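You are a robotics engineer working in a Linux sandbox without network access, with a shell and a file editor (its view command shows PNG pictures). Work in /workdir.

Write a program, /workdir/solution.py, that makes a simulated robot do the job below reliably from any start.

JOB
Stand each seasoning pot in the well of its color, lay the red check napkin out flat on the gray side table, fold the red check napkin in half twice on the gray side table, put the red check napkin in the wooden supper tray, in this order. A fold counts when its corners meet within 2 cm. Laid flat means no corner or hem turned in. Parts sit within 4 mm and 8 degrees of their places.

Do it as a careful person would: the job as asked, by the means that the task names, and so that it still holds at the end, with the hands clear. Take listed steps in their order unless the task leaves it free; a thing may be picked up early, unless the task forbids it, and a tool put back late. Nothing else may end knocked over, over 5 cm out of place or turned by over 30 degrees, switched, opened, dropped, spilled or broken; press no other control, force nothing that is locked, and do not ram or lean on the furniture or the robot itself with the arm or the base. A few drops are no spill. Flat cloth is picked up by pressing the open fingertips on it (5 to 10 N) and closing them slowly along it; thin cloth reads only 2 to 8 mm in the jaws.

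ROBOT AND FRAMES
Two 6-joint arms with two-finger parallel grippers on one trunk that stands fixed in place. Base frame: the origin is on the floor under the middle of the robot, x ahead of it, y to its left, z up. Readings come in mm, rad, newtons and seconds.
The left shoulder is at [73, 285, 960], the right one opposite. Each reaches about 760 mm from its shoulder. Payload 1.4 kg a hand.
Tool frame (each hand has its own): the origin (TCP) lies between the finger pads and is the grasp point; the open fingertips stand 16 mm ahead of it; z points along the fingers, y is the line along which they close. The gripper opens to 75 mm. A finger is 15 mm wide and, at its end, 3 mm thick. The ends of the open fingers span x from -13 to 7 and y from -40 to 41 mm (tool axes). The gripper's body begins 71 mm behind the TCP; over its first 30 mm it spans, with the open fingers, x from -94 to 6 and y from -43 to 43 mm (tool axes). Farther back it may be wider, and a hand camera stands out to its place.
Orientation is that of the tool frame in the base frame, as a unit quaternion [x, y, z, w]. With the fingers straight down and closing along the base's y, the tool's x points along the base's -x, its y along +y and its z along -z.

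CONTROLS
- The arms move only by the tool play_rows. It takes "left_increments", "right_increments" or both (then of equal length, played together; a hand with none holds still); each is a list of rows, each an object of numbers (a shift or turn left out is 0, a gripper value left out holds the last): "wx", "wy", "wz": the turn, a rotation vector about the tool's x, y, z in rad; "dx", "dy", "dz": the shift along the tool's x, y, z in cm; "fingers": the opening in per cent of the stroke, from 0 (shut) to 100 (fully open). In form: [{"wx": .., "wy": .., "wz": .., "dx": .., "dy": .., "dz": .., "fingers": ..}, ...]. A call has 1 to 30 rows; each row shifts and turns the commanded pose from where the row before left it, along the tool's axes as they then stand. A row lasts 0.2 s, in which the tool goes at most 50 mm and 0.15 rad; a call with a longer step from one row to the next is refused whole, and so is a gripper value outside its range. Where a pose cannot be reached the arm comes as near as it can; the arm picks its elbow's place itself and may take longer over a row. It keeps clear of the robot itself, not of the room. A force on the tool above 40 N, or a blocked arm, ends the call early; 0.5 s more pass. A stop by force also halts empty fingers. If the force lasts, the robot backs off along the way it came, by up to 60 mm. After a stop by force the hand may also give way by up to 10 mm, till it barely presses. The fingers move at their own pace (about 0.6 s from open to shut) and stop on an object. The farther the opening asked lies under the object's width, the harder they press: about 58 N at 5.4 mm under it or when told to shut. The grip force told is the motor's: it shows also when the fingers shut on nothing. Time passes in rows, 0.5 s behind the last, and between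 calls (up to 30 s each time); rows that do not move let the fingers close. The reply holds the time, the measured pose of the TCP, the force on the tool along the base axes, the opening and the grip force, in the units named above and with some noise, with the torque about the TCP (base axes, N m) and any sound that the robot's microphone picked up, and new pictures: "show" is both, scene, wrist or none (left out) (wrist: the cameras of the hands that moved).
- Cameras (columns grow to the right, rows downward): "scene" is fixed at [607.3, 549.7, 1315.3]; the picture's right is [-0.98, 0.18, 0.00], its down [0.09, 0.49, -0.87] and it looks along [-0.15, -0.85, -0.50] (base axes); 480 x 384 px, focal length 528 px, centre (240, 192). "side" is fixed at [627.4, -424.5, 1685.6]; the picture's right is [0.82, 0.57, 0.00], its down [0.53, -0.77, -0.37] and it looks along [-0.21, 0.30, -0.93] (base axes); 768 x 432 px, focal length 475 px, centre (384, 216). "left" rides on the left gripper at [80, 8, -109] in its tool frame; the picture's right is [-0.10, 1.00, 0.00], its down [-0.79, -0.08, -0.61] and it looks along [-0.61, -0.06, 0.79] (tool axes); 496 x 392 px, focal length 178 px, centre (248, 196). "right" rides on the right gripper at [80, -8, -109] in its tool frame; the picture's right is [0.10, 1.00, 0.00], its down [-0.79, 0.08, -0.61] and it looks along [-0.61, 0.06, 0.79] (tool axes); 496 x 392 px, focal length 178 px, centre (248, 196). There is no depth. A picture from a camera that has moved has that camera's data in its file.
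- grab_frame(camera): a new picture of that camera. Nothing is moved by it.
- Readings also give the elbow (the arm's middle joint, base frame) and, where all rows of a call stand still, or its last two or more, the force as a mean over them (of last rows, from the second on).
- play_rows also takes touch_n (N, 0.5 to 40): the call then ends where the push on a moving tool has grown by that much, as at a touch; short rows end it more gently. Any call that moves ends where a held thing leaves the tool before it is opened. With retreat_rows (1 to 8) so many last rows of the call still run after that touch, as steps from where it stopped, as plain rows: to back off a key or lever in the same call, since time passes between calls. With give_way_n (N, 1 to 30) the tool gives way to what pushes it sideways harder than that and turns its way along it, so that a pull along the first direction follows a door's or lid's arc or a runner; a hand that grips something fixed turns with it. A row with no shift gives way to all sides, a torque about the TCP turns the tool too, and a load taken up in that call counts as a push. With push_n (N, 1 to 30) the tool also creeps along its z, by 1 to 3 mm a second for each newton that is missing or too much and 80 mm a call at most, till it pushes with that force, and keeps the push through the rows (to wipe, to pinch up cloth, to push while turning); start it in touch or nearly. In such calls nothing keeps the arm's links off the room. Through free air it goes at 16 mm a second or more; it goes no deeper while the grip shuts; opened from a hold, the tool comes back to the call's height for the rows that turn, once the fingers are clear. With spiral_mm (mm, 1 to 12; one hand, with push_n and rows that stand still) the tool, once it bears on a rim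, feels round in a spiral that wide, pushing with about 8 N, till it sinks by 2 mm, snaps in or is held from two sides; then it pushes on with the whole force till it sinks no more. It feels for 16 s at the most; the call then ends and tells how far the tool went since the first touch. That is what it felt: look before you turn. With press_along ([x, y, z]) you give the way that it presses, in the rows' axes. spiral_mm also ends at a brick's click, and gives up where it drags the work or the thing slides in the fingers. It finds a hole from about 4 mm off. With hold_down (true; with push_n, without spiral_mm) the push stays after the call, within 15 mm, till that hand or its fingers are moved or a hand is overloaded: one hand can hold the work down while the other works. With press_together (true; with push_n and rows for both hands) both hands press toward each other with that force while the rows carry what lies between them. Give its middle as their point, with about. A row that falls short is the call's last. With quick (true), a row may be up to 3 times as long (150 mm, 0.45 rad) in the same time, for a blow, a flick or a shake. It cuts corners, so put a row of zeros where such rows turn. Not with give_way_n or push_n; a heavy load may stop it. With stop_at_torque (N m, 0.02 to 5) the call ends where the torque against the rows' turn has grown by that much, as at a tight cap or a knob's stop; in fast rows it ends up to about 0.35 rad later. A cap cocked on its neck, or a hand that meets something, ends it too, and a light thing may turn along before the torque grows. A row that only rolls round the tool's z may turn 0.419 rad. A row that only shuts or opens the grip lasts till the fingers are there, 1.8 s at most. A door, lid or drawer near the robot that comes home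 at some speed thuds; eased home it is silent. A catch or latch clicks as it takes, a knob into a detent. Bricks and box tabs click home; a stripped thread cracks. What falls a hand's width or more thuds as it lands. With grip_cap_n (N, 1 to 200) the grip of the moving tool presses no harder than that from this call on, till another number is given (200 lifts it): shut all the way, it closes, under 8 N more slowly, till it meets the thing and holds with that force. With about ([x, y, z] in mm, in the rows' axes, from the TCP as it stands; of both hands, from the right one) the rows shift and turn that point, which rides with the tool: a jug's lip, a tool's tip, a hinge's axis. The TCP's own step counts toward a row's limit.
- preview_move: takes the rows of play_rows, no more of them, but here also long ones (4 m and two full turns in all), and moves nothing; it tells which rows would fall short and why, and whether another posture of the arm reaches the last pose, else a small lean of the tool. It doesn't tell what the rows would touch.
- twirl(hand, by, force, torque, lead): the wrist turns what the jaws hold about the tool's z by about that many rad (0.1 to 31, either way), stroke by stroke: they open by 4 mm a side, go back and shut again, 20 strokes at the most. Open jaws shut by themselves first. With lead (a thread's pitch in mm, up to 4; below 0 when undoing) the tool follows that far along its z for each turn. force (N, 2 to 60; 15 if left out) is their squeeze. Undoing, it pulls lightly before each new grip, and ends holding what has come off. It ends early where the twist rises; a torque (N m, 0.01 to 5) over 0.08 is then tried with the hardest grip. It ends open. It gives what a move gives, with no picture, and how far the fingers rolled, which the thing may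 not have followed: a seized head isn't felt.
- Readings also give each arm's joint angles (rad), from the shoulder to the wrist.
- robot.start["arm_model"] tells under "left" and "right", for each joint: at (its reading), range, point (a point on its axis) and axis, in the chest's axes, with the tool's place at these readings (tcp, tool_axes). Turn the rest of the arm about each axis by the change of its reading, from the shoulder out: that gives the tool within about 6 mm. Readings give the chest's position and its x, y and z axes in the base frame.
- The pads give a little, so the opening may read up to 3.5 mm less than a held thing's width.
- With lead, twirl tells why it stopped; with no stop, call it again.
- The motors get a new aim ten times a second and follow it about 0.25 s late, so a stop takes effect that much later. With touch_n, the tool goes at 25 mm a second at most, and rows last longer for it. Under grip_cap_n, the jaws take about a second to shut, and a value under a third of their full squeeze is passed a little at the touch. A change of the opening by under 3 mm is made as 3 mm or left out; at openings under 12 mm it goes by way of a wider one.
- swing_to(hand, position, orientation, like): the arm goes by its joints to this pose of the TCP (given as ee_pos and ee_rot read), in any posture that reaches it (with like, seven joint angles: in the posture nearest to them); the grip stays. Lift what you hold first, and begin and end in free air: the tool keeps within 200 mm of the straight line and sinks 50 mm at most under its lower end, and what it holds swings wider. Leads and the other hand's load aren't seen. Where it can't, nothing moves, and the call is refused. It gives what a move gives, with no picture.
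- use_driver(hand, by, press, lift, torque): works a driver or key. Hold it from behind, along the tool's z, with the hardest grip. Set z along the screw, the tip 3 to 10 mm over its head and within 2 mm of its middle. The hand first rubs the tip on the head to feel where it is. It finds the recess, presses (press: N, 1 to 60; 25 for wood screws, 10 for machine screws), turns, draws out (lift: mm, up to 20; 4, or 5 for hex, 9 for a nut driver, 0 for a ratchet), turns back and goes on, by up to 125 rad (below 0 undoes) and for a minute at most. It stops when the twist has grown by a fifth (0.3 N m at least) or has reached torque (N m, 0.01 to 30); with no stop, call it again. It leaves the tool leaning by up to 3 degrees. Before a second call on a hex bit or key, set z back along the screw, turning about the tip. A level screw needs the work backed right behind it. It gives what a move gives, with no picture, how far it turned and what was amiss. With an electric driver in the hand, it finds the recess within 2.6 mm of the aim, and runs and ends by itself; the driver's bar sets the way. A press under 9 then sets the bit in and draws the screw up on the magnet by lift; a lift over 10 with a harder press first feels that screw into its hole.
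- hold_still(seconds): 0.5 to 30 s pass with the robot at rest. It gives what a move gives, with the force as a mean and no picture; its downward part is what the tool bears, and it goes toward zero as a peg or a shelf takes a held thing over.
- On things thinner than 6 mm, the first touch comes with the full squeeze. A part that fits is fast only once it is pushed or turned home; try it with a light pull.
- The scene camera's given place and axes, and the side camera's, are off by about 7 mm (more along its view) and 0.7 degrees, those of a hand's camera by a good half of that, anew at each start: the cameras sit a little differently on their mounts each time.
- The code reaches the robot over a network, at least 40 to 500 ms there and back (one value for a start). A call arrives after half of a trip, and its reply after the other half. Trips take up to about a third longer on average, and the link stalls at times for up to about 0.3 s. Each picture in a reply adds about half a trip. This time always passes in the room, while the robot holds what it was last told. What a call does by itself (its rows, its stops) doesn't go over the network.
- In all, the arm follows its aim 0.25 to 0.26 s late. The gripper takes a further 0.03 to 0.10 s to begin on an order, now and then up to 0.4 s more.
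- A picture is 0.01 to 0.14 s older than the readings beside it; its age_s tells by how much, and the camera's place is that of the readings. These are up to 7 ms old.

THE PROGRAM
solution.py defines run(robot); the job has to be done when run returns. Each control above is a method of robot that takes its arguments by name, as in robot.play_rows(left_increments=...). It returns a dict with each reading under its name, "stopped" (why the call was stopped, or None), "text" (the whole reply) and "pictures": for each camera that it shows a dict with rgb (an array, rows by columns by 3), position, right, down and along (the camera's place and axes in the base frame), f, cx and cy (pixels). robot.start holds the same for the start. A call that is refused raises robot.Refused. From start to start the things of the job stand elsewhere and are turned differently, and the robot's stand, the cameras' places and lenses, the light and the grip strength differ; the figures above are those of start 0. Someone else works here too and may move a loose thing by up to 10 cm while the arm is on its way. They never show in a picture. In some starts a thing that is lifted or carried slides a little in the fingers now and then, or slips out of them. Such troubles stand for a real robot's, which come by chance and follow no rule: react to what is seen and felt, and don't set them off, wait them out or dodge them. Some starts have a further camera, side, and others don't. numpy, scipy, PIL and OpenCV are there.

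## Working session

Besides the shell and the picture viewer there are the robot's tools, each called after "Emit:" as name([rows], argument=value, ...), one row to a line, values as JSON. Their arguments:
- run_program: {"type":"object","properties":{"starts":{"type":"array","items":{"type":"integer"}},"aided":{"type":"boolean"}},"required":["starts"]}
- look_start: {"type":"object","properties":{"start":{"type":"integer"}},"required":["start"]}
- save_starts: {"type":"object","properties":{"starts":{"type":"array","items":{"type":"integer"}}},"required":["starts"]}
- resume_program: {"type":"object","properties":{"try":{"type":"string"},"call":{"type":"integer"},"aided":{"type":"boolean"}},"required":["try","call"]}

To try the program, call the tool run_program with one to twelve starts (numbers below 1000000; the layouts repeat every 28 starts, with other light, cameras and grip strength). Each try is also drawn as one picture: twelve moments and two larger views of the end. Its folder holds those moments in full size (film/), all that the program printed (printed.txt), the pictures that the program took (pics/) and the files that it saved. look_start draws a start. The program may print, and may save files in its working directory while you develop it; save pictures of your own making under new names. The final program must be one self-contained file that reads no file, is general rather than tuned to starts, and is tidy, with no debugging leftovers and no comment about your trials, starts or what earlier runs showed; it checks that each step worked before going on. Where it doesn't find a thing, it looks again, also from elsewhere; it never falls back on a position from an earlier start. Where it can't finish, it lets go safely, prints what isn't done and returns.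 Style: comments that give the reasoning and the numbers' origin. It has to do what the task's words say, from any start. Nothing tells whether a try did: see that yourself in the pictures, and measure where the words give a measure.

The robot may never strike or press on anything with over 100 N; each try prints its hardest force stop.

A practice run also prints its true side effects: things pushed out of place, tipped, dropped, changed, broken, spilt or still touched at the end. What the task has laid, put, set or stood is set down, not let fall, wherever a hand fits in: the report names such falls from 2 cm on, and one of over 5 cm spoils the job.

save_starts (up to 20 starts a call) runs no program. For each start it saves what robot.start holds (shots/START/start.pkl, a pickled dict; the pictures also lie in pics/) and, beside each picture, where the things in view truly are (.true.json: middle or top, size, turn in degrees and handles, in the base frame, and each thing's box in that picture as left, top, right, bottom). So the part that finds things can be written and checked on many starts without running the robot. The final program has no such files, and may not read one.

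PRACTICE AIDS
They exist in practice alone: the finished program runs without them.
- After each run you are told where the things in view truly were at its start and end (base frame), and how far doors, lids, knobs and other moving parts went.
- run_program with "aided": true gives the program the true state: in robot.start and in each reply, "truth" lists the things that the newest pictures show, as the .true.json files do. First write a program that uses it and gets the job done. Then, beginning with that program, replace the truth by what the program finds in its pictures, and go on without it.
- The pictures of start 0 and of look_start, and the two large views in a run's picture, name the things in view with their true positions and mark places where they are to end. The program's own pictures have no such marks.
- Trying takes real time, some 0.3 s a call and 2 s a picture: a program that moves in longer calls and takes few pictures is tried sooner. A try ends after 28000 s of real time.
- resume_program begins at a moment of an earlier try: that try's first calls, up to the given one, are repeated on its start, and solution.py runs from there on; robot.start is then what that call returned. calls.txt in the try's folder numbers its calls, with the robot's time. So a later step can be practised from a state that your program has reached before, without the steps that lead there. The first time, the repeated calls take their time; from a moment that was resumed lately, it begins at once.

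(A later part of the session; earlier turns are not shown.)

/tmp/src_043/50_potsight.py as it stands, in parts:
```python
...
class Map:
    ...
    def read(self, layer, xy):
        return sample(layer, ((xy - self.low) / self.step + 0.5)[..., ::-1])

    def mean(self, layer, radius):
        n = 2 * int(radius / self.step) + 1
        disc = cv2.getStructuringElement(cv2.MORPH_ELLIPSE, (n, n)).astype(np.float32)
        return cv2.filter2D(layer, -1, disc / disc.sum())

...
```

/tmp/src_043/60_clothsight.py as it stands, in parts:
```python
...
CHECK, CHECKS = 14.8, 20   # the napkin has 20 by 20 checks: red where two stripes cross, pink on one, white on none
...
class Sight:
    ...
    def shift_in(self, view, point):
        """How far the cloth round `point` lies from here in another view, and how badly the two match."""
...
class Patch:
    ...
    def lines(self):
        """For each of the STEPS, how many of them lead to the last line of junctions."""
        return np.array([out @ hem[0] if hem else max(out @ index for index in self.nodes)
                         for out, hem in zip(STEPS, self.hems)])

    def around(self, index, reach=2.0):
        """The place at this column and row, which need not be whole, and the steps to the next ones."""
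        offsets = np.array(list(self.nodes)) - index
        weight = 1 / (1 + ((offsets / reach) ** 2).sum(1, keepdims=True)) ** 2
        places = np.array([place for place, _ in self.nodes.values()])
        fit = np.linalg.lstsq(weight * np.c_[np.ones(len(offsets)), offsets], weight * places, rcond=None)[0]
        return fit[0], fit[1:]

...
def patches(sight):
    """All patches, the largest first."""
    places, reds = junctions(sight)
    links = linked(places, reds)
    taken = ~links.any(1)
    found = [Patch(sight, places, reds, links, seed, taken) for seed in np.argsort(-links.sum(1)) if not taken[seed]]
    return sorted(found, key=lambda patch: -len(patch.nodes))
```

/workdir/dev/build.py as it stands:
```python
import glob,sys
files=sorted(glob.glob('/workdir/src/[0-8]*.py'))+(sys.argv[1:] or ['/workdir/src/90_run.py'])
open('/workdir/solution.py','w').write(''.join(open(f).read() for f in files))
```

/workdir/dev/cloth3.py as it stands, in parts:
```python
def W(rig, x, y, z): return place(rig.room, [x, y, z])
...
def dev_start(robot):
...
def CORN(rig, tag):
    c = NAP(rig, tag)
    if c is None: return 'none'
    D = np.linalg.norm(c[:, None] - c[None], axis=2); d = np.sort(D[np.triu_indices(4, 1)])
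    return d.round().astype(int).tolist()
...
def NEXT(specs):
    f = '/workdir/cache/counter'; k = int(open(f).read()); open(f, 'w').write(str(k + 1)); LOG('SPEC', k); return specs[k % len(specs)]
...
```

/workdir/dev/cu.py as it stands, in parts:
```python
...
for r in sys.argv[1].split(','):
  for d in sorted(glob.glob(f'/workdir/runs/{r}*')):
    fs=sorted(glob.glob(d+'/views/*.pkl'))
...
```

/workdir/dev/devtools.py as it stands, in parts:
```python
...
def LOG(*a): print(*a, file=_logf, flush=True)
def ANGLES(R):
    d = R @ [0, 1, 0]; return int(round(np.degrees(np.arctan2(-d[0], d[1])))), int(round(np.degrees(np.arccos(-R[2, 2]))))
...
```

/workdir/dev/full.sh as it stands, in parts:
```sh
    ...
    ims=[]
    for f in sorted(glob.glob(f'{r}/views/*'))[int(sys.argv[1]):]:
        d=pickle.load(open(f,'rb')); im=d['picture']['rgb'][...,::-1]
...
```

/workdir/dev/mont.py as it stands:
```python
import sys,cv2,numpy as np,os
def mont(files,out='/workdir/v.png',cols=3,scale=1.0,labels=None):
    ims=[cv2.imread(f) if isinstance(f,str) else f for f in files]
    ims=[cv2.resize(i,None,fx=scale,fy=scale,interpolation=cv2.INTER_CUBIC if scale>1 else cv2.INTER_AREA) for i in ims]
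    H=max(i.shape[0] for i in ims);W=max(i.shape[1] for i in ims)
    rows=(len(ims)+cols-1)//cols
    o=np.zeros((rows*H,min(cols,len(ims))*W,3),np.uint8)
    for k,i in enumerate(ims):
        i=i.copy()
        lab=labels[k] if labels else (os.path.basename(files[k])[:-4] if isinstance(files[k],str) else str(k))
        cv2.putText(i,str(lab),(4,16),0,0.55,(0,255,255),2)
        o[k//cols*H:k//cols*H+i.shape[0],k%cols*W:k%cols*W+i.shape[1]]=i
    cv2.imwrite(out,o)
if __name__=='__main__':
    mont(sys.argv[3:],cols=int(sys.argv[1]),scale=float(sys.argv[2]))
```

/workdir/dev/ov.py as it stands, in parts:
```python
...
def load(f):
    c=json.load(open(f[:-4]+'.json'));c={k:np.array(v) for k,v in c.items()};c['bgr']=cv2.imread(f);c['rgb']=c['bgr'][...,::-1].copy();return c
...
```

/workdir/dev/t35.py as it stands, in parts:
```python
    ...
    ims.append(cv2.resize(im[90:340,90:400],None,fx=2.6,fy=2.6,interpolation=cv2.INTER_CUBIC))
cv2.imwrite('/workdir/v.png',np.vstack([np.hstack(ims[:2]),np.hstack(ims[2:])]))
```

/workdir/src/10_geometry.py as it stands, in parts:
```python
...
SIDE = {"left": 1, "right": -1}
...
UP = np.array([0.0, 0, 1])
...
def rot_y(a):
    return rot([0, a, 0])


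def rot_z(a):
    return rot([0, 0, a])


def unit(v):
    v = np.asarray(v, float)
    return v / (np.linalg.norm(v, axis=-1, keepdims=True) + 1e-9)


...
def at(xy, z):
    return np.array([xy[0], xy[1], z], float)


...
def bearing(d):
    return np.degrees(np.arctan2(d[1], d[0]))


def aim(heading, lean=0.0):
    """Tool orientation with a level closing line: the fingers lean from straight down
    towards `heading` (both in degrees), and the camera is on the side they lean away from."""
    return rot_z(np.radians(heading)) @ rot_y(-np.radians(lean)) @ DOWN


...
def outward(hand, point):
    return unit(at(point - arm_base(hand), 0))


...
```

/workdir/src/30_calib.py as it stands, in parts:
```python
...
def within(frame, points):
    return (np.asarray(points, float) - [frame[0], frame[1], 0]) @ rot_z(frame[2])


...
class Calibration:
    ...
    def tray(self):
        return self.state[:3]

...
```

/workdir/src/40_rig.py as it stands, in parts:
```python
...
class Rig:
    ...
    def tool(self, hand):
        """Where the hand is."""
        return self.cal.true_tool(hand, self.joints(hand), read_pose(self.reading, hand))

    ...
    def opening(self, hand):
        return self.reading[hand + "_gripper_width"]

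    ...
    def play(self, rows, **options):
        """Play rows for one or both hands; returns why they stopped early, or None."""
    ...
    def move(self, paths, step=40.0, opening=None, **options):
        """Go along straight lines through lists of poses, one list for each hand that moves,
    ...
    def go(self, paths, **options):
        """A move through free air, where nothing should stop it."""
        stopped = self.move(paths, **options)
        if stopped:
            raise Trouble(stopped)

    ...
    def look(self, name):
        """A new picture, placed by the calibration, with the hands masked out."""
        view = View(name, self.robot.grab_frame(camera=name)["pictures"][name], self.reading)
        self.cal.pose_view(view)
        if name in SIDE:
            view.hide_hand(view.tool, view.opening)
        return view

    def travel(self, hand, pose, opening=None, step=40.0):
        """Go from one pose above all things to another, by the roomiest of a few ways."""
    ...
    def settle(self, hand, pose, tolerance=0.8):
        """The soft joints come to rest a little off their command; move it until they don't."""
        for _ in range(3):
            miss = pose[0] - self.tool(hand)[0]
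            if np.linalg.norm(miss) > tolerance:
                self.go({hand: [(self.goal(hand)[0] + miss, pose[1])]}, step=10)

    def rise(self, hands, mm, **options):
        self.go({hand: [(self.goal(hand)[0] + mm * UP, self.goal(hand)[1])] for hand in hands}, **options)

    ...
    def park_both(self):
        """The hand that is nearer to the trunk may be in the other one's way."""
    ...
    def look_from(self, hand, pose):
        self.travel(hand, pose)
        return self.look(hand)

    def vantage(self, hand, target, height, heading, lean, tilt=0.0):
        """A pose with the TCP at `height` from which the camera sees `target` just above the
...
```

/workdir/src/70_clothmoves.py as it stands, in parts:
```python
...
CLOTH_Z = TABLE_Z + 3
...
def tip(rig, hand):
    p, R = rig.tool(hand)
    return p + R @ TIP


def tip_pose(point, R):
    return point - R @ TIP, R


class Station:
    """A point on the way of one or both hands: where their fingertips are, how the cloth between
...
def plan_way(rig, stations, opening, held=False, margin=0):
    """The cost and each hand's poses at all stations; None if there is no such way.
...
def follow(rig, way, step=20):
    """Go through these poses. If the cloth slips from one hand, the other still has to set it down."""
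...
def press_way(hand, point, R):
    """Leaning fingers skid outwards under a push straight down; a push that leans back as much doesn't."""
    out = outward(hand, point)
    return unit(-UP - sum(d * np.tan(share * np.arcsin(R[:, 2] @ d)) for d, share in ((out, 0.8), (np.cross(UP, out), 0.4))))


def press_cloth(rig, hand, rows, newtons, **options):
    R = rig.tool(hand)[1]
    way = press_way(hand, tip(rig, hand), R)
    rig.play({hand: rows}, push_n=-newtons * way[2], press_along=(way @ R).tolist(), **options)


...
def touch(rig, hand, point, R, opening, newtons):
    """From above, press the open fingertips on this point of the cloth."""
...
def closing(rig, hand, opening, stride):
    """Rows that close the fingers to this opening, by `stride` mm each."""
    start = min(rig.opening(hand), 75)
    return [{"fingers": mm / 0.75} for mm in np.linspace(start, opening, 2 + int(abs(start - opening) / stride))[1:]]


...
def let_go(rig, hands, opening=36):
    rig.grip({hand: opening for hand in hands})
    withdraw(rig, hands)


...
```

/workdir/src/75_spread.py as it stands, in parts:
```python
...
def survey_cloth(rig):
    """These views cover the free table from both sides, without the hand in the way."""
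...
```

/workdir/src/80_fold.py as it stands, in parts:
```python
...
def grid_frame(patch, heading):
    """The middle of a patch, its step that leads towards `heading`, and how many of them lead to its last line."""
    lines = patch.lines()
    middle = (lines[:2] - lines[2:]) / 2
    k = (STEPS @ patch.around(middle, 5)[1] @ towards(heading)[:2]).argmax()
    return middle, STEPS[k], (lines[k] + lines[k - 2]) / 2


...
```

```bash
cd /workdir; cat dev/lib.py; python3 - <<'E'
import json,glob
f=sorted(glob.glob('/workdir/shots/0/pics/*.true.json'))
for x in f[:1]:
    print(x); 
    for t in json.load(open(x)) if isinstance(json.load(open(x)),list) else json.load(open(x)).get('things',[]):
        if 'napkin' in t.get('name',''): print(t)
E
cat runs/106_start108/log.txt | cut -c1-220
```

```text
import glob,pickle,sys,json
sys.path.insert(0,'/workdir/dev')
for _f in sorted(glob.glob('/workdir/src/[0-8]*.py')): exec(compile(open(_f).read(),_f,'exec'))
np.set_printoptions(precision=2,suppress=True,linewidth=170)
from mont import mont
def truth_of(i):
    th={}
    for f in glob.glob(f'/workdir/shots/{i}/pics/*.true.json'):
        for t in json.load(open(f))['things']: th[t['name']+('_top' if 'top' in t else '')]=t
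    return th
def load_view(f):
    d=pickle.load(open(f,'rb'));v=View(d['name'],d['picture'],d['reading']);v.camera=d['camera'];v.d=d;v.file=f
    if v.name in SIDE: v.tool=d['tool'];v.hide_hand(v.tool,v.opening)
    v.truth={t['name']:t for t in d['truth'] or [] if 'centre' in t}
    return v
def bgr(im): return np.clip(im[...,::-1],0,255).astype(np.uint8)
def ortho(v,x0,x1,y0,y1,res=1.,z=742):
    X,Y=np.meshgrid(np.arange(x1,x0,-res),np.arange(y1,y0,-res),indexing='ij')
    im=bgr(sample(v.image,v.project(np.stack([X,Y,0*X+z],-1)))*1.3).copy()
    for x in range(int(x0)//50*50+50,int(x1),50):
        for y in range(int(y0)//50*50+50,int(y1),50): cv2.circle(im,(int((y1-y)/res),int((x1-x)/res)),1,(255,255,0),-1)
        cv2.putText(im,str(x),(0,int((x1-x)/res)),0,.35,(255,255,0))
    for y in range(int(y0)//50*50+50,int(y1),50): cv2.putText(im,str(y),(int((y1-y)/res)-10,im.shape[0]-3),0,.35,(255,255,0))
    n=v.truth.get('red check napkin')
    if n:
        for i,c in enumerate(n['own_corners']):
            c=v.on_plane(v.project(np.array(c,float)),z);cv2.putText(im,str(i),(int((y1-c[1])/res)+3,int((x1-c[0])/res)),0,.4,(0,255,0));cv2.circle(im,(int((y1-c[1])/res),int((x1-c[0])/res)),2,(0,255,0),-1)
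    return im
class FakeRobot:
    def __init__(s, fixed):
        s.start={'pictures':{n:None for n in fixed},'t':1}
        for h in SIDE:
            p,R=np.array([215.,320*SIDE[h],1000]),aim(0,5)
            s.start.update({h+'_ee_pos':p,h+'_ee_rot':Rotation.from_matrix(R).as_quat(),h+'_joint angles':np.insert(inverse(h,p,R),2,0),h+'_gripper_width':75.})
def fake_rig(start,tray=None):
    state,cov,fixed=pickle.load(open(f'/workdir/cache/{start}.pkl','rb'))
    rig=Rig(FakeRobot(fixed));rig.cal.state,rig.cal.cov=state,cov
    if tray is not None: rig.cal.state[:3]=tray
    rig.room=rig.cal.tray.copy();rig.pots={c:well_top(rig,c) for c in COLOURS};return rig
def LOG(*a): pass
class KinRobot(FakeRobot):
    """kinematic stand-in, to catch slips of the pen; pictures: a flat image warped from a Sight"""
    Refused=RuntimeError
    def __init__(s,fixed,S=None):
        super().__init__(fixed);s.r=dict(s.start,stopped=None,text='',t=0);s.S=S;s.n=0
        for h in SIDE: s.r[h+'_ft_force']=[0,0,0];s.r[h+'_moment']=[0,0,0]
    def play_rows(s,**k):
        s.r=dict(s.r);s.n+=1
        for h in SIDE:
            rows=k.get(h+'_increments')
            if not rows: continue
            assert 1<=len(rows)<=30
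            p,R=read_pose(s.r,h)
            for row in rows:
                d=np.array([10*row.get(a,0) for a in ('dx','dy','dz')]);w=[row.get(a,0) for a in ('wx','wy','wz')]
                assert np.linalg.norm(d)<=50 and np.linalg.norm(w)<=.15,row
                json.dumps(row)
                p=p+R@d;R=R@rot(w)
                if 'fingers' in row: assert 0<=row['fingers']<=100;s.r[h+'_gripper_width']=max(row['fingers']*.75,1.5)
            q=inverse(h,p,R)
            s.r.update({h+'_ee_pos':p,h+'_ee_rot':Rotation.from_matrix(R).as_quat()})
            if q is not None: s.r[h+'_joint angles']=np.insert(q,2,0)
        return s.r
    def preview_move(s,**k):
        assert all(len(r)<=30 for r in k.values());json.dumps(k);return {'text':'every row is in reach'}
    def grab_frame(s,camera):
        p,R=read_pose(s.r,camera if camera in SIDE else 'right');g=-SIDE.get(camera,-1)
        A=R@np.array([[.1*g,1,0],[-.79,.08*g,-.61],[-.61,.06*g,.79]]).T
        pic=dict(rgb=np.full((392,496,3),120,np.uint8),position=p+R@[80,-8*g,-109],right=A[:,0],down=A[:,1],along=A[:,2],f=178,cx=248,cy=196)
        if s.S is not None and camera in SIDE:
            v=View(camera,pic,s.r);s.rig.cal.pose_view(v)
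            im=s.S.read(s.S.rgb,v.on_plane(np.stack(np.meshgrid(np.arange(496)+.5,np.arange(392)+.5),-1),742));pic['rgb']=np.where(im>0,im,120).clip(0,255).astype(np.uint8)
        return {'pictures':{camera:pic}}
def kin_rig(start,S=None):
    rig=fake_rig(start,None if S is None else S.tray);rig.robot=KinRobot(rig.fixed,S);rig.robot.rig=rig;return rig
def ANGLES(R):
    d = R @ [0, 1, 0]; return int(round(np.degrees(np.arctan2(-d[0], d[1])))), int(round(np.degrees(np.arccos(-R[2, 2])))), int(round(np.degrees(np.arcsin(R[2,1]))))
def DEBUG_LOOK(*a): pass
def DEBUG_HOVER(*a): pass
/workdir/shots/0/pics/000_left.true.json
{'name': 'red check napkin', 'centre': [564.0, -43.0, 760.0], 'corners': [[579.0, 76.0, 755.0], [529.0, 79.0, 748.0], [550.0, -134.0, 755.0], [591.0, -134.0, 758.0]], 'top_z': 797.0, 'own_corners': [[528.0, -45.0, 751.0], [586.0, -106.0, 741.0], [626.0, -69.0, 741.0], [582.0, 73.0, 742.0]], 'lies_open': 0.19, 'box': [203, 220, 287, 255]}
CLOTH
SPEC 1
{'half': 3.7, 'opening': 73, 'N': 9, 'stretch': 12, 'tilt': 35, 'way': ((-280, 170, 0), (-280, 70, 0.5), (-240, 45, 1), (-160, 22, 1), (-75, 10, 1))}
NAP before view 4 [[-219, 261, 741], [62, 266, 741], [66, 260, 741], [-222, 258, 745]] 0.48 756.0 sides [6, 281, 7, 288] t 618.4 real 16 call 0
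FOLD2 [ 1  4 17  4] [array([-69. , 387.8]), array([-70.7, 275.3])] 89.14069313327153
cost 44.62052114299394 [[(-76, 44), (-90, 28), (-90, 20), (-90, 40), (-93, 26)], [(89, 36), (90, 44), (90, 52), (93, 59), (87, 39)]]
   close left [-3.6  2.2] 0.19
   pressed left [-72.6 390. ] (-76, 45) [-1.7  0.3 -6.8] tilts [0.2] [0.03, 0.11, -0.04]
   stance left [-6.4 12.3] 0.5 miss [-1.1  9.8  6.8]
   close right [-4.5 10.5] 0.1
   pressed right [-75.2 285.8] (90, 38) [6.1 4.4 1.1] tilts [-0.5 -0.4 -0.4 -0.2] [-0.05, -0.3, -0.12]
   stance right [ 0.5 12.5] 0.2 miss [-1.1 -2.4 -1.1]
   pinched [(array([-7.8,  0.6,  4.4]), 3.2), (array([-1.2, 14.5,  7.9]), 3.5)]
NAP pinched view 9 [[-194, 268, 741], [37, 267, 741], [26, 256, 741], [-185, 261, 745]] 0.39 774.0 sides [12, 231, 16, 211] t 653.0 real 93 call 0
NAP hang view 11 [[-281, 291, 777], [-271, 265, 799], [-274, 245, 801], [-292, 270, 807]] 0.1 938.0 sides [38, 35, 20, 31] t 659.8 real 114 call 0
NAP low view 14 [[-209, 280, 741], [-187, 264, 741], [-184, 246, 741], [-202, 274, 746]] 0.24 783.0 sides [10, 27, 18, 34] t 666.8 real 139 call 0
   span 108.12315560963934 124.59038493479238
NAP done view 15 [[-213, 279, 741], [-191, 262, 741], [-187, 246, 741], [-207, 272, 746]] 0.27 763.0 sides [10, 28, 16, 33] t 680.9 real 154 call 0
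```

```bash
cd /workdir; cat > dev/mv.py <<'E'
# mv.py run:view[,view] ... : montage of saved views (cropped), 4 per row
import cv2,numpy as np,pickle,glob,sys,os
ims=[];S=float(os.environ.get('S',1));N=int(os.environ.get('N',4))
for a in sys.argv[1:]:
    r,vs=a.split(':'); r=glob.glob(f'/workdir/runs/{r}*')[0]; fs=sorted(glob.glob(r+'/views/*'))
    for v in vs.split(','):
        f=fs[int(v)-1 if int(v)>0 else int(v)]; d=pickle.load(open(f,'rb')); im=d['picture']['rgb'][...,::-1]
        im=im[20:320,78:418] if d['name'] in('left','right') else im[70:370,100:440]
        im=cv2.resize(np.ascontiguousarray(im),None,fx=S,fy=S,interpolation=cv2.INTER_CUBIC); cv2.putText(im,os.path.basename(r)[:3]+' '+os.path.basename(f)[:-4],(3,12),0,.45,(0,255,255)); ims.append(im)
while len(ims)%N and len(ims)>N: ims.append(0*ims[0])
cv2.imwrite('/workdir/v.png',np.vstack([np.hstack(ims[i:i+N]) for i in range(0,len(ims),N)]))
E
ls runs/082_start106/views runs/101_start108/views | tr '\n' ' '; cut -c1-150 runs/082_start106/log.txt; python3 dev/mv.py 082:-12,-11,-9,-8,-6,-5,-3,-2
```

```text
runs/082_start106/views: 001_left.pkl 002_right.pkl 003_scene.pkl 004_scene.pkl 005_scene.pkl 006_left.pkl 007_right.pkl 008_scene.pkl 009_left.pkl 010_right.pkl 011_scene.pkl 012_left.pkl 013_right.pkl 014_scene.pkl 015_left.pkl 016_right.pkl 017_left.pkl 018_right.pkl 019_scene.pkl  runs/101_start108/views: 001_left.pkl 002_right.pkl 003_right.pkl 004_right.pkl 005_left.pkl 006_right.pkl 007_scene.pkl 008_scene.pkl 009_scene.pkl 010_scene.pkl 011_right.pkl 012_scene.pkl 013_right.pkl 014_right.pkl CLOTH
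SPEC 0
{'bite': 28, 'short': 20, 'z': 10, 'tilt': 0, 'release': [(30, 13, 0), (60, 15, 0), (60, 25, 0)]}
   pressed left [-213.2  362.2] (-91, 35) [ 3.9 -5.1 -2.5] tilts [0.7 0.1] [-0.01, -0.09, 0.07]
   edge left 4.0 [24.9 -7.3  0. ]
   pressed right [-221.1  262.2] (91, 35) [3.4 4.6 0.4] tilts [-0.5 -0.4  0.3  0. ] [0.05, -0.15, -0.03]
   edge right 3.5 [22.7  6.   0. ]
NAP bitten view 3 [[-208, 383, 741], [51, 384, 741], [58, 378, 748], [-204, 388, 753]] 0.46 766.0 sides [14, 259, 12, 262] t 667.0 real 51 call 0
NAP up view 4 [[-217, 384, 847], [-23, 393, 742], [-16, 387, 749], [-220, 392, 870]] 0.35 883.0 sides [25, 221, 12, 237] t 670.4 real 59 call 0
NAP over view 5 [[-28, 381, 744], [-22, 394, 741], [-14, 387, 741], [-42, 391, 761]] 0.21 771.0 sides [24, 15, 11, 35] t 681.1 real 83 call 0
   tips [array([-32.7, 364.1, 751.5]), array([-40.2, 268.7, 753.1])]
NAP step view 8 [[-30, 382, 746], [-23, 396, 741], [-15, 392, 743], [-35, 391, 770]] 0.22 774.0 sides [26, 16, 9, 34] t 683.8 real 91 call 0
NAP step view 11 [[-28, 374, 746], [-24, 394, 741], [-15, 391, 743], [-31, 379, 769]] 0.22 772.0 sides [24, 21, 10, 33] t 686.4 real 99 call 0
NAP step view 14 [[-5, 373, 746], [-19, 389, 741], [-9, 387, 743], [-7, 378, 781]] 0.22 781.0 sides [35, 22, 10, 39] t 689.3 real 107 call 0
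NAP done view 19 [[-13, 372, 747], [-19, 389, 741], [-9, 387, 743], [-8, 379, 781]] 0.22 781.0 sides [35, 19, 10, 39] t 691.4 real 113 call 0
```

View /workdir/v.png

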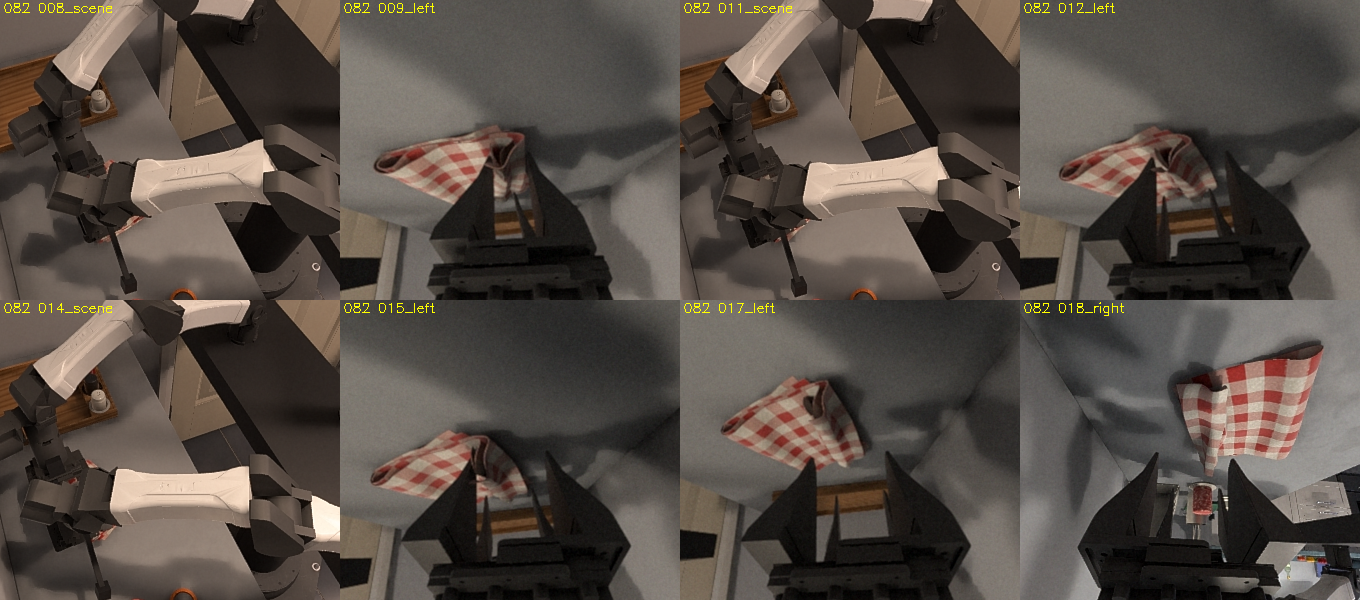

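```bash
cd /workdir; ls runs/105_start108/views runs/106_start108/views | tr '\n' ' '; python3 - <<'E'
import cv2,numpy as np,pickle,glob
ims=[]
for f in ['106_start108/views/006_left','106_start108/views/008_right','106_start108/views/010_right','106_start108/views/013_right']:
    d=pickle.load(open(f'/workdir/runs/{f}.pkl','rb')); im=d['picture']['rgb'][...,::-1][110:240,130:370]
    ims.append(cv2.resize(np.clip(im*1.5,0,255).astype(np.uint8),None,fx=3,fy=3,interpolation=cv2.INTER_CUBIC))
cv2.imwrite('/workdir/v.png',np.vstack([np.hstack(ims[:2]),np.hstack(ims[2:])]))
E
```

```text
runs/105_start108/views: 001_left.pkl 002_right.pkl 003_right.pkl 004_right.pkl 005_left.pkl 006_left.pkl 007_right.pkl 008_right.pkl 009_right.pkl 010_right.pkl 011_scene.pkl 012_right.pkl 013_scene.pkl 014_left.pkl 015_right.pkl 016_scene.pkl 017_right.pkl  runs/106_start108/views: 001_left.pkl 002_right.pkl 003_right.pkl 004_right.pkl 005_left.pkl 006_left.pkl 007_right.pkl 008_right.pkl 009_scene.pkl 010_right.pkl 011_scene.pkl 012_left.pkl 013_right.pkl 014_scene.pkl 015_right.pkl 
```

View /workdir/v.png

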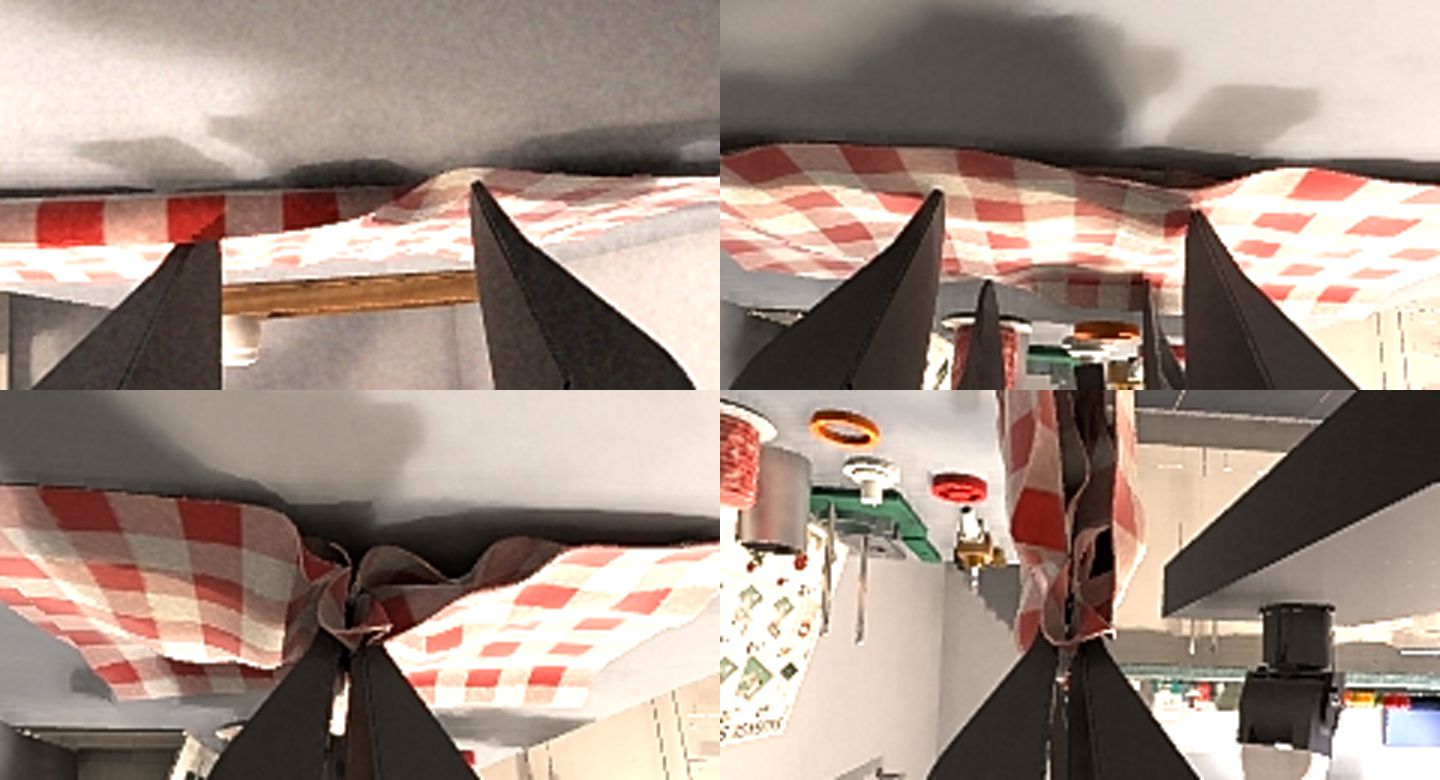

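```bash
cd /workdir; tail -5 runs/080_start106/printed.txt; cut -c1-260 runs/080_start106/log.txt; cat runs/079_start106/printed.txt runs/077_start106/printed.txt; cut -c1-200 runs/079_start106/log.txt; ls runs/080_start106 runs/080_start106/views; head -30 dev/e37.py | cut -c1-200
```

```text
    rig.move({h: [(rig.goal(h)[0] + sweeps[i] / 2 * X, rig.goal(h)[1])] for i, h in enumerate(SIDE)}, step=6); DEBUG_LOOK(rig, 'swept')
    ~~~~~~~~^^^^^^^^^^^^^^^^^^^^^^^^^^^^^^^^^^^^^^^^^^^^^^^^^^^^^^^^^^^^^^^^^^^^^^^^^^^^^^^^^^^^^^^^^^^^^^^^^
  File "solution.py", line 634, in move
    raise Trouble(f"the {hand} hand has no way to {poses[-1][0].round()}")
<run_path>.Trouble: the left hand has no way to [562.  69. 763.]
CLOTH
SPEC 0
   pressed left [-216.7  449.2] (-90, 14) [ 0.7  0.3 -3.5] tilts [0.] [-0.01, -0.18, 0.04]
   edge left 1.8 [22.2 -0.8  0. ]
   pressed right [-222.2  189.1] (90, 14) [-0.3 -0.3 -1.4] tilts [0.2] [-0.03, -0.37, 0.03]
   edge right 2.2 [20.3 -0.7  0. ]
NAP bitten view 3 [[-197, 460, 748], [-203, 175, 748], [53, 161, 745], [66, 449, 743]] 0.92 762.0 sides [263, 285, 256, 288] t 549.5 real 40 call 0
NAP over view 4 [[-10, 458, 748], [-20, 176, 750], [43, 158, 745], [62, 450, 744]] 0.55 761.0 sides [73, 282, 66, 293] t 559.7 real 59 call 0
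   tips [array([-10.5, 449.4, 747.4]), array([-19. , 189.9, 749.5])]
NAP open view 7 [[-19, 462, 750], [-23, 174, 752], [43, 159, 745], [64, 449, 743]] 0.55 759.0 sides [84, 288, 68, 291] t 566.3 real 72 call 0
NAP swept view 10 [[-8, 461, 746], [1, 176, 751], [67, 170, 745], [63, 450, 743]] 0.55 756.0 sides [72, 285, 67, 280] t 569.1 real 78 call 0
   tips [array([  2.6, 455.4, 748.7]), array([  5.7, 189.6, 750.1])]
Traceback (most recent call last):
  File "solution.py", line 1984, in run
    rig.move({h: [(rig.goal(h)[0] + sweeps[i] / 2 * X, rig.goal(h)[1])] for i, h in enumerate(SIDE)}, step=6); DEBUG_LOOK(rig, 'swept')
    ~~~~~~~~^^^^^^^^^^^^^^^^^^^^^^^^^^^^^^^^^^^^^^^^^^^^^^^^^^^^^^^^^^^^^^^^^^^^^^^^^^^^^^^^^^^^^^^^^^^^^^^^^
  File "solution.py", line 634, in move
    raise Trouble(f"the {hand} hand has no way to {poses[-1][0].round()}")
<run_path>.Trouble: the left hand has no way to [581.  66. 767.]
(60, 8, 'plain', 3.5, 180) [12, 23] [9, 19, 26, 33, 39, 57]
CLOTH
SPEC 0
   pressed left [-216.7  449.2] (-90, 14) [ 0.5  0.6 -3.5] tilts [-0.1] [0.02, -0.15, 0.03]
   edge left 2.0 [23.7 -0.7  0. ]
   pressed right [-222.2  189.1] (90, 14) [-0.8 -0.6 -1.4] tilts [0.4 0.4 0.1] [0.01, -0.24, 0.04]
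   edge right 2.2 [21.2 -0.9  0. ]
NAP bitten view 3 [[-196, 462, 747], [-203, 178, 747], [52, 160, 745], [66, 449, 743]] 0.91 760.0 sides [262, 284, 256, 289] t 551.9 real 34 call 0
NAP over view 4 [[21, 460, 749], [14, 181, 746], [48, 162, 747], [71, 446, 743]] 0.45 777.0 sides [52, 279, 39, 285] t 564.1 real 53 call 0
   tips [array([ 21.2, 449.3, 749.8]), array([ 12.8, 189.8, 750.2])]
NAP open view 7 [[10, 463, 751], [9, 176, 751], [47, 162, 745], [71, 446, 743]] 0.46 778.0 sides [64, 287, 41, 285] t 570.8 real 63 call 0
runs/080_start106:
calls.txt
film
film.png
log.txt
pics
printed.txt
solution.py
views

runs/080_start106/views:
001_left.pkl
002_right.pkl
003_scene.pkl
004_scene.pkl
005_left.pkl
006_right.pkl
007_scene.pkl
008_left.pkl
009_right.pkl
010_scene.pkl
011_left.pkl
012_right.pkl
CAL_RUN = '076'
def RT(hand, lean, tilt):   # closing along x; tilt>0: fingers point to +x
    return rot_y(-np.radians(tilt)) @ aim(-90 * SIDE[hand], lean)
def run(robot):
    rig = dev_start(robot)
    sp = NEXT(eval(open('/workdir/cache/specs').read())); LOG(sp)
    c = TRUE(rig) + [3, 0, 0]; order = np.argsort(c[:, 0]); near = c[order[:2]]
    X = np.array([1., 0, 0]); Y = np.array([0, 1., 0]); P = {}; L = 33
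    E = {'left': at([near[:, 0].max(), near[:, 1].min() - 14], CLOTH_Z), 'right': at([near[:, 0].mean(), c[order[2:], 1].mean() - 122], CLOTH_Z)}
    for hand in SIDE:
        P[hand] = edge_pinch(rig, hand, E[hand], X, RT(hand, L, 0), sp['bite'], 8)
    DEBUG_LOOK(rig, 'bitten')
    follow(rig, [{h: tip_pose(P[h] + dx * X + z * UP, RT(h, L, 0)) for h in SIDE} for dx, z in ((0, 40), (-5, 90), (-10, 130))], step=15)
    DEBUG_LOOK(rig, 'up'); c = TRUE(rig) + [3, 0, 0]; far = c[order[2:]].mean(0)
    T = {h: at([far[0] - sp['short'], P[h][1]], CLOTH_Z) for h in SIDE}
    way = [{h: tip_pose(T[h] + dx * X + (z + sp['z']) * UP, RT(h, L, sp['tilt'] * s)) for h in SIDE} for dx, z, s in ((-80, 112, .3), (-45, 88, .6), (-15, 50, 1), (0, 0, 1))]
    follow(rig, way, step=15)
    for h in SIDE: rig.settle(h, way[-1][h], 1.5)
    DEBUG_LOOK(rig, 'over'); LOG('   tips', [within(rig.room, tip(rig, h)) for h in SIDE])
    for h in SIDE: rig.look(h)
    for opening, dx, dz in sp['release']:
        n = 5; o0 = {h: rig.opening(h) for h in SIDE}; rows = {}
        for h in SIDE:
            d = (dx * X + dz * UP) @ rig.tool(h)[1] / 10 / n
            rows[h] = [dict(dx=d[0], dy=d[1], dz=d[2], fingers=o / .75) for o in np.linspace(max(o0[h], min(opening, 12)), opening, n)]
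        rig.play(rows); DEBUG_LOOK(rig, 'step')
        for h in SIDE: rig.look(h)
    rig.rise(SIDE, 50); 
    for h in SIDE: rig.look(h)
    rig.look('scene'); print(sp, CORN(rig, 'done'))
```

View /workdir/start0/pics/000_scene.png

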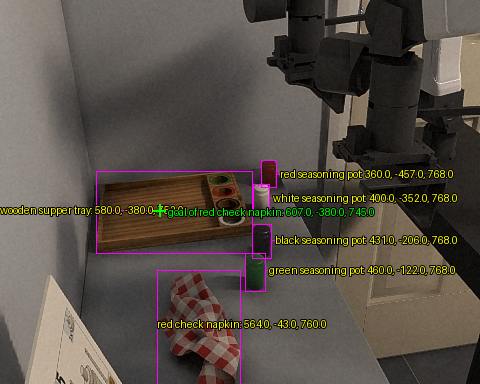

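```bash
cd /workdir; cat > dev/e45.py <<'E'
CAL_RUN = '076'
X = np.array([1., 0, 0]); Y = np.array([0, 1., 0])
def press_both(rig, rows, newtons):
    way = np.mean([press_way(h, tip(rig, h), rig.tool(h)[1]) @ rig.tool(h)[1] for h in rows], 0)
    rig.play(rows, push_n=newtons, press_along=unit(way).tolist())
def second(rig, sight, sp):
    patch = sight.patches[0]
    middle, left, _ = grid_frame(patch, 90); _, out, _ = grid_frame(patch, 180)
    tips = {hand: at(patch.around(middle + SIDE[hand] * sp['half'] * left + sp['bias'][hand == 'right'] / CHECK * out)[0], CLOTH_Z + 1) for hand in SIDE}
    line = bearing(tips["left"] - tips["right"]); mid = (tips['left'] + tips['right']) / 2; x, y = within(rig.room, mid)[:2]
    width = np.linalg.norm(tips['left'] - tips['right']) + sp['stretch']
    LOG('FOLD2', patch.lines(), [within(rig.room, p)[:2] for p in tips.values()], line)
    def st(x, z, tilt):
        return Station({h: W(rig, x, y + SIDE[h] * width / 2, CLOTH_Z + z) for h in SIDE}, rot_y(np.radians(tilt)) @ rot_z(np.pi / 2), 6)
    ups = [st(x, 70, 0), st(x, 170, 0), st((x - 280) / 2, 170, 0)]
    lay = [st(x, z, 35 * s) for x, z, s in ((-280, 170, 0), (-280, 70, 0.5), (-240, 45, 1), (-160, 22, 1), (-55, 10, 1))]
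    first = Station(tips, rot_z(np.radians(line)), 20, {h: 50 * UP for h in SIDE})
    cost, way = plan_way(rig, [first] + ups + lay, 73, margin=6)
    LOG('cost', cost, [[ANGLES(p[h][1]) for p in way[::2]] for h in SIDE])
    for h, (p, R) in way[0].items():
        rig.travel(h, (p + 70 * UP, R), opening=73)
        shift, misfit = sight.shift_in(rig.look(h), tips[h]); LOG('   close', h, shift[:2], round(misfit, 2))
        touch(rig, h, tips[h] + shift * (misfit < .2), R, 73, sp['N'])
    for _ in range(5):
        press_both(rig, {h: closing(rig, 'left', 0, 12) for h in SIDE}, sp['N'])
        if not rig.reading['stopped']: break
    rig.move({h: [tip_pose(at(tip(rig, h), CLOTH_Z + 20), way[0][h][1])] for h in SIDE}, step=10)
    LOG('   pinched', [(tip(rig, h) - tips[h], rig.opening(h)) for h in SIDE])
    follow(rig, way[1:5], step=15)
    follow(rig, way[5:], step=12)
    let_go(rig, SIDE, 16)
def pin_drag(rig, hand, point, shift, newtons):
    R = aim(bearing(outward(hand, point)), 10)
    rig.travel(hand, tip_pose(point + 50 * UP, R), opening=0)
    rig.go({hand: [tip_pose(point + 7 * UP, R)]}, step=12); rig.settle(hand, tip_pose(point + 7 * UP, R), 1)
    press_cloth(rig, hand, [{}] * 6, newtons); start = tip(rig, hand); LOG('   pin', start - point)
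    for _ in range(3):
        rest = at(start + shift - tip(rig, hand), 0)
        if np.linalg.norm(rest) < 2: break
        n = int(np.linalg.norm(rest) / 4) + 1; d = rest @ rig.tool(hand)[1] / 10 / n
        press_cloth(rig, hand, [dict(dx=d[0], dy=d[1], dz=d[2])] * n + [{}], newtons); LOG('   dragged', tip(rig, hand) - start, shift)
    rig.rise([hand], 70)
def peek(rig, tag, x=-130, y=320):
    rig.look_from('right', rig.vantage('right', W(rig, x, y, 740), 880, 5, 0)); return CORN(rig, tag)
def run(robot):
    rig = dev_start(robot)
    sp = NEXT(eval(open('/workdir/cache/specs').read())); LOG(sp)
    sight = survey_cloth(rig); out = [CORN(rig, 'before')[:2]]
    c = rig.corners; top = np.argsort(c[:, 0])[:2]; low = np.argsort(c[:, 0])[2:]
    second(rig, sight, sp)
    rig.park_both(); out.append(peek(rig, 'laid'))
    for k in range(2):
        c = rig.corners + [3, 0, 0]; e = c[top].mean(0) - c[low].mean(0); LOG('   e', e)
        if -e[1] < 14: break
        point = at([c[top, 0].max() + 14, c[top, 1].max() + 6], CLOTH_Z)
        pin_drag(rig, 'right', point, at(-e - sp['rest'] * Y, 0), sp['pin']); out.append(peek(rig, 'dragged'))
    if sp.get('tray'):
        sight = survey_cloth(rig); tray(rig, sight, sp); out.append(peek(rig, 'tray', 10, 0))
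    print(sp, *out)
E
cat > cache/specs <<'E'
[dict(half=3.6,N=8,stretch=6,bias=(0,14),rest=6,pin=3), dict(half=3.6,N=8,stretch=6,bias=(4,18),rest=3,pin=2)]
E
echo 0 > cache/counter; python3 dev/build.py dev/devtools.py dev/cloth3.py dev/e45.py
```

```text
(no output)
```

Emit:
resume_program(try="083_start108", call=370, aided=true)

```text
start 108: the program ran to its end; ended at 723 s after 62 calls; force stops 0; side effects: none; picture: runs/107_start108/film.png
truly, at the start (base frame, mm): white seasoning pot middle [388.0, -359.0, 768.0], turned -174.0 degrees; black seasoning pot middle [417.0, -159.0, 768.0], turned 23.0 degrees; red seasoning pot middle [397.0, -442.0, 768.0], turned -106.0 degrees; green seasoning pot middle [351.0, -240.0, 768.0], turned 18.0 degrees; red check napkin middle [528.0, 26.0, 759.0], its own corners [[471.0, 19.0, 745.0], [530.0, -49.0, 741.0], [580.0, -23.0, 745.0], [505.0, 168.0, 742.0]], 23% lying open; gray side table top [535.0, 115.0, 740.0], turned -90.0 degrees; wooden supper tray top [607.0, -330.0, 745.0], turned -90.0 degrees; wooden supper tray middle [580.0, -330.0, 752.0], turned -90.0 degrees; piston ring middle [470.0, 220.0, 744.0], turned -90.0 degrees; hand wheel middle [397.0, 335.0, 747.0], turned -90.0 degrees; roll of ground lamb middle [560.0, 217.0, 777.0], turned -90.0 degrees; piston middle [475.0, 305.0, 757.0], turned -90.0 degrees; small ceramic coaster middle [560.0, 217.0, 743.0], turned 0.0 degrees; stuffer barrel middle [560.0, 299.0, 782.0], turned -90.0 degrees; stuffing nozzle middle [400.0, 432.0, 750.0], turned 0.0 degrees
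truly, at the end (base frame, mm): white seasoning pot middle [469.0, -249.0, 774.0], turned 171.0 degrees; black seasoning pot middle [469.0, -302.0, 774.0], turned 23.0 degrees; red seasoning pot middle [470.0, -356.0, 774.0], turned -31.0 degrees; green seasoning pot middle [470.0, -411.0, 774.0], turned 18.0 degrees; red check napkin middle [519.0, 43.0, 749.0], its own corners [[472.0, -48.0, 741.0], [491.0, -12.0, 742.0], [479.0, -11.0, 743.0], [466.0, -51.0, 742.0]], 25% lying open; gray side table top [535.0, 115.0, 740.0], turned -90.0 degrees; wooden supper tray top [607.0, -330.0, 745.0], turned -90.0 degrees; piston ring middle [470.0, 220.0, 744.0], turned -90.0 degrees; roll of ground lamb middle [560.0, 217.0, 777.0], turned -90.0 degrees; small ceramic coaster middle [560.0, 217.0, 743.0], turned 0.0 degrees; hand wheel middle [397.0, 335.0, 747.0], turned -90.0 degrees; stuffing nozzle middle [400.0, 432.0, 750.0], turned 0.0 degrees; piston middle [475.0, 305.0, 757.0], turned -90.0 degrees; stuffer barrel middle [560.0, 299.0, 782.0], turned -90.0 degrees; wooden supper tray middle [580.0, -330.0, 752.0], turned -90.0 degrees; spindle middle [405.0, 540.0, 784.0], turned 0.0 degrees
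{'half': 3.6, 'N': 8, 'stretch': 6, 'bias': (0, 14), 'rest': 6, 'pin': 3} [6, 7] [4, 14, 45, 46, 52, 54] [5, 12, 38, 42, 42, 46] [7, 12, 38, 41, 42, 46]
```

Emit:
resume_program(try="083_start108", call=370, aided=true)

```text
start 108: the program ran to its end; ended at 714 s after 58 calls; force stops 0; side effects: none; picture: runs/108_start108/film.png
truly, at the start (base frame, mm): white seasoning pot middle [388.0, -359.0, 768.0], turned -174.0 degrees; black seasoning pot middle [417.0, -159.0, 768.0], turned 23.0 degrees; red seasoning pot middle [397.0, -442.0, 768.0], turned -106.0 degrees; green seasoning pot middle [351.0, -240.0, 768.0], turned 18.0 degrees; red check napkin middle [528.0, 26.0, 759.0], its own corners [[471.0, 19.0, 745.0], [530.0, -49.0, 741.0], [580.0, -23.0, 745.0], [505.0, 168.0, 742.0]], 23% lying open; gray side table top [535.0, 115.0, 740.0], turned -90.0 degrees; wooden supper tray top [607.0, -330.0, 745.0], turned -90.0 degrees; wooden supper tray middle [580.0, -330.0, 752.0], turned -90.0 degrees; piston ring middle [470.0, 220.0, 744.0], turned -90.0 degrees; hand wheel middle [397.0, 335.0, 747.0], turned -90.0 degrees; roll of ground lamb middle [560.0, 217.0, 777.0], turned -90.0 degrees; piston middle [475.0, 305.0, 757.0], turned -90.0 degrees; small ceramic coaster middle [560.0, 217.0, 743.0], turned 0.0 degrees; stuffer barrel middle [560.0, 299.0, 782.0], turned -90.0 degrees; stuffing nozzle middle [400.0, 432.0, 750.0], turned 0.0 degrees
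truly, at the end (base frame, mm): white seasoning pot middle [469.0, -249.0, 774.0], turned 171.0 degrees; black seasoning pot middle [469.0, -302.0, 774.0], turned 23.0 degrees; red seasoning pot middle [470.0, -356.0, 774.0], turned -31.0 degrees; green seasoning pot middle [470.0, -411.0, 774.0], turned 18.0 degrees; red check napkin middle [461.0, 12.0, 744.0], its own corners [[378.0, -35.0, 741.0], [361.0, -2.0, 743.0], [359.0, -4.0, 741.0], [375.0, -29.0, 745.0]], 28% lying open; gray side table top [535.0, 115.0, 740.0], turned -90.0 degrees; wooden supper tray top [607.0, -330.0, 745.0], turned -90.0 degrees; piston ring middle [470.0, 220.0, 744.0], turned -90.0 degrees; roll of ground lamb middle [560.0, 217.0, 777.0], turned -90.0 degrees; small ceramic coaster middle [560.0, 217.0, 743.0], turned 0.0 degrees; hand wheel middle [397.0, 335.0, 747.0], turned -90.0 degrees; stuffing nozzle middle [400.0, 432.0, 750.0], turned 0.0 degrees; piston middle [475.0, 305.0, 757.0], turned -90.0 degrees; stuffer barrel middle [560.0, 299.0, 782.0], turned -90.0 degrees; wooden supper tray middle [580.0, -330.0, 752.0], turned -90.0 degrees; spindle middle [405.0, 540.0, 784.0], turned 0.0 degrees
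{'half': 3.6, 'N': 8, 'stretch': 6, 'bias': (4, 18), 'rest': 3, 'pin': 2} [6, 7] [4, 9, 30, 30, 36, 37] [3, 9, 30, 30, 37, 37] [3, 8, 30, 30, 36, 37]
```

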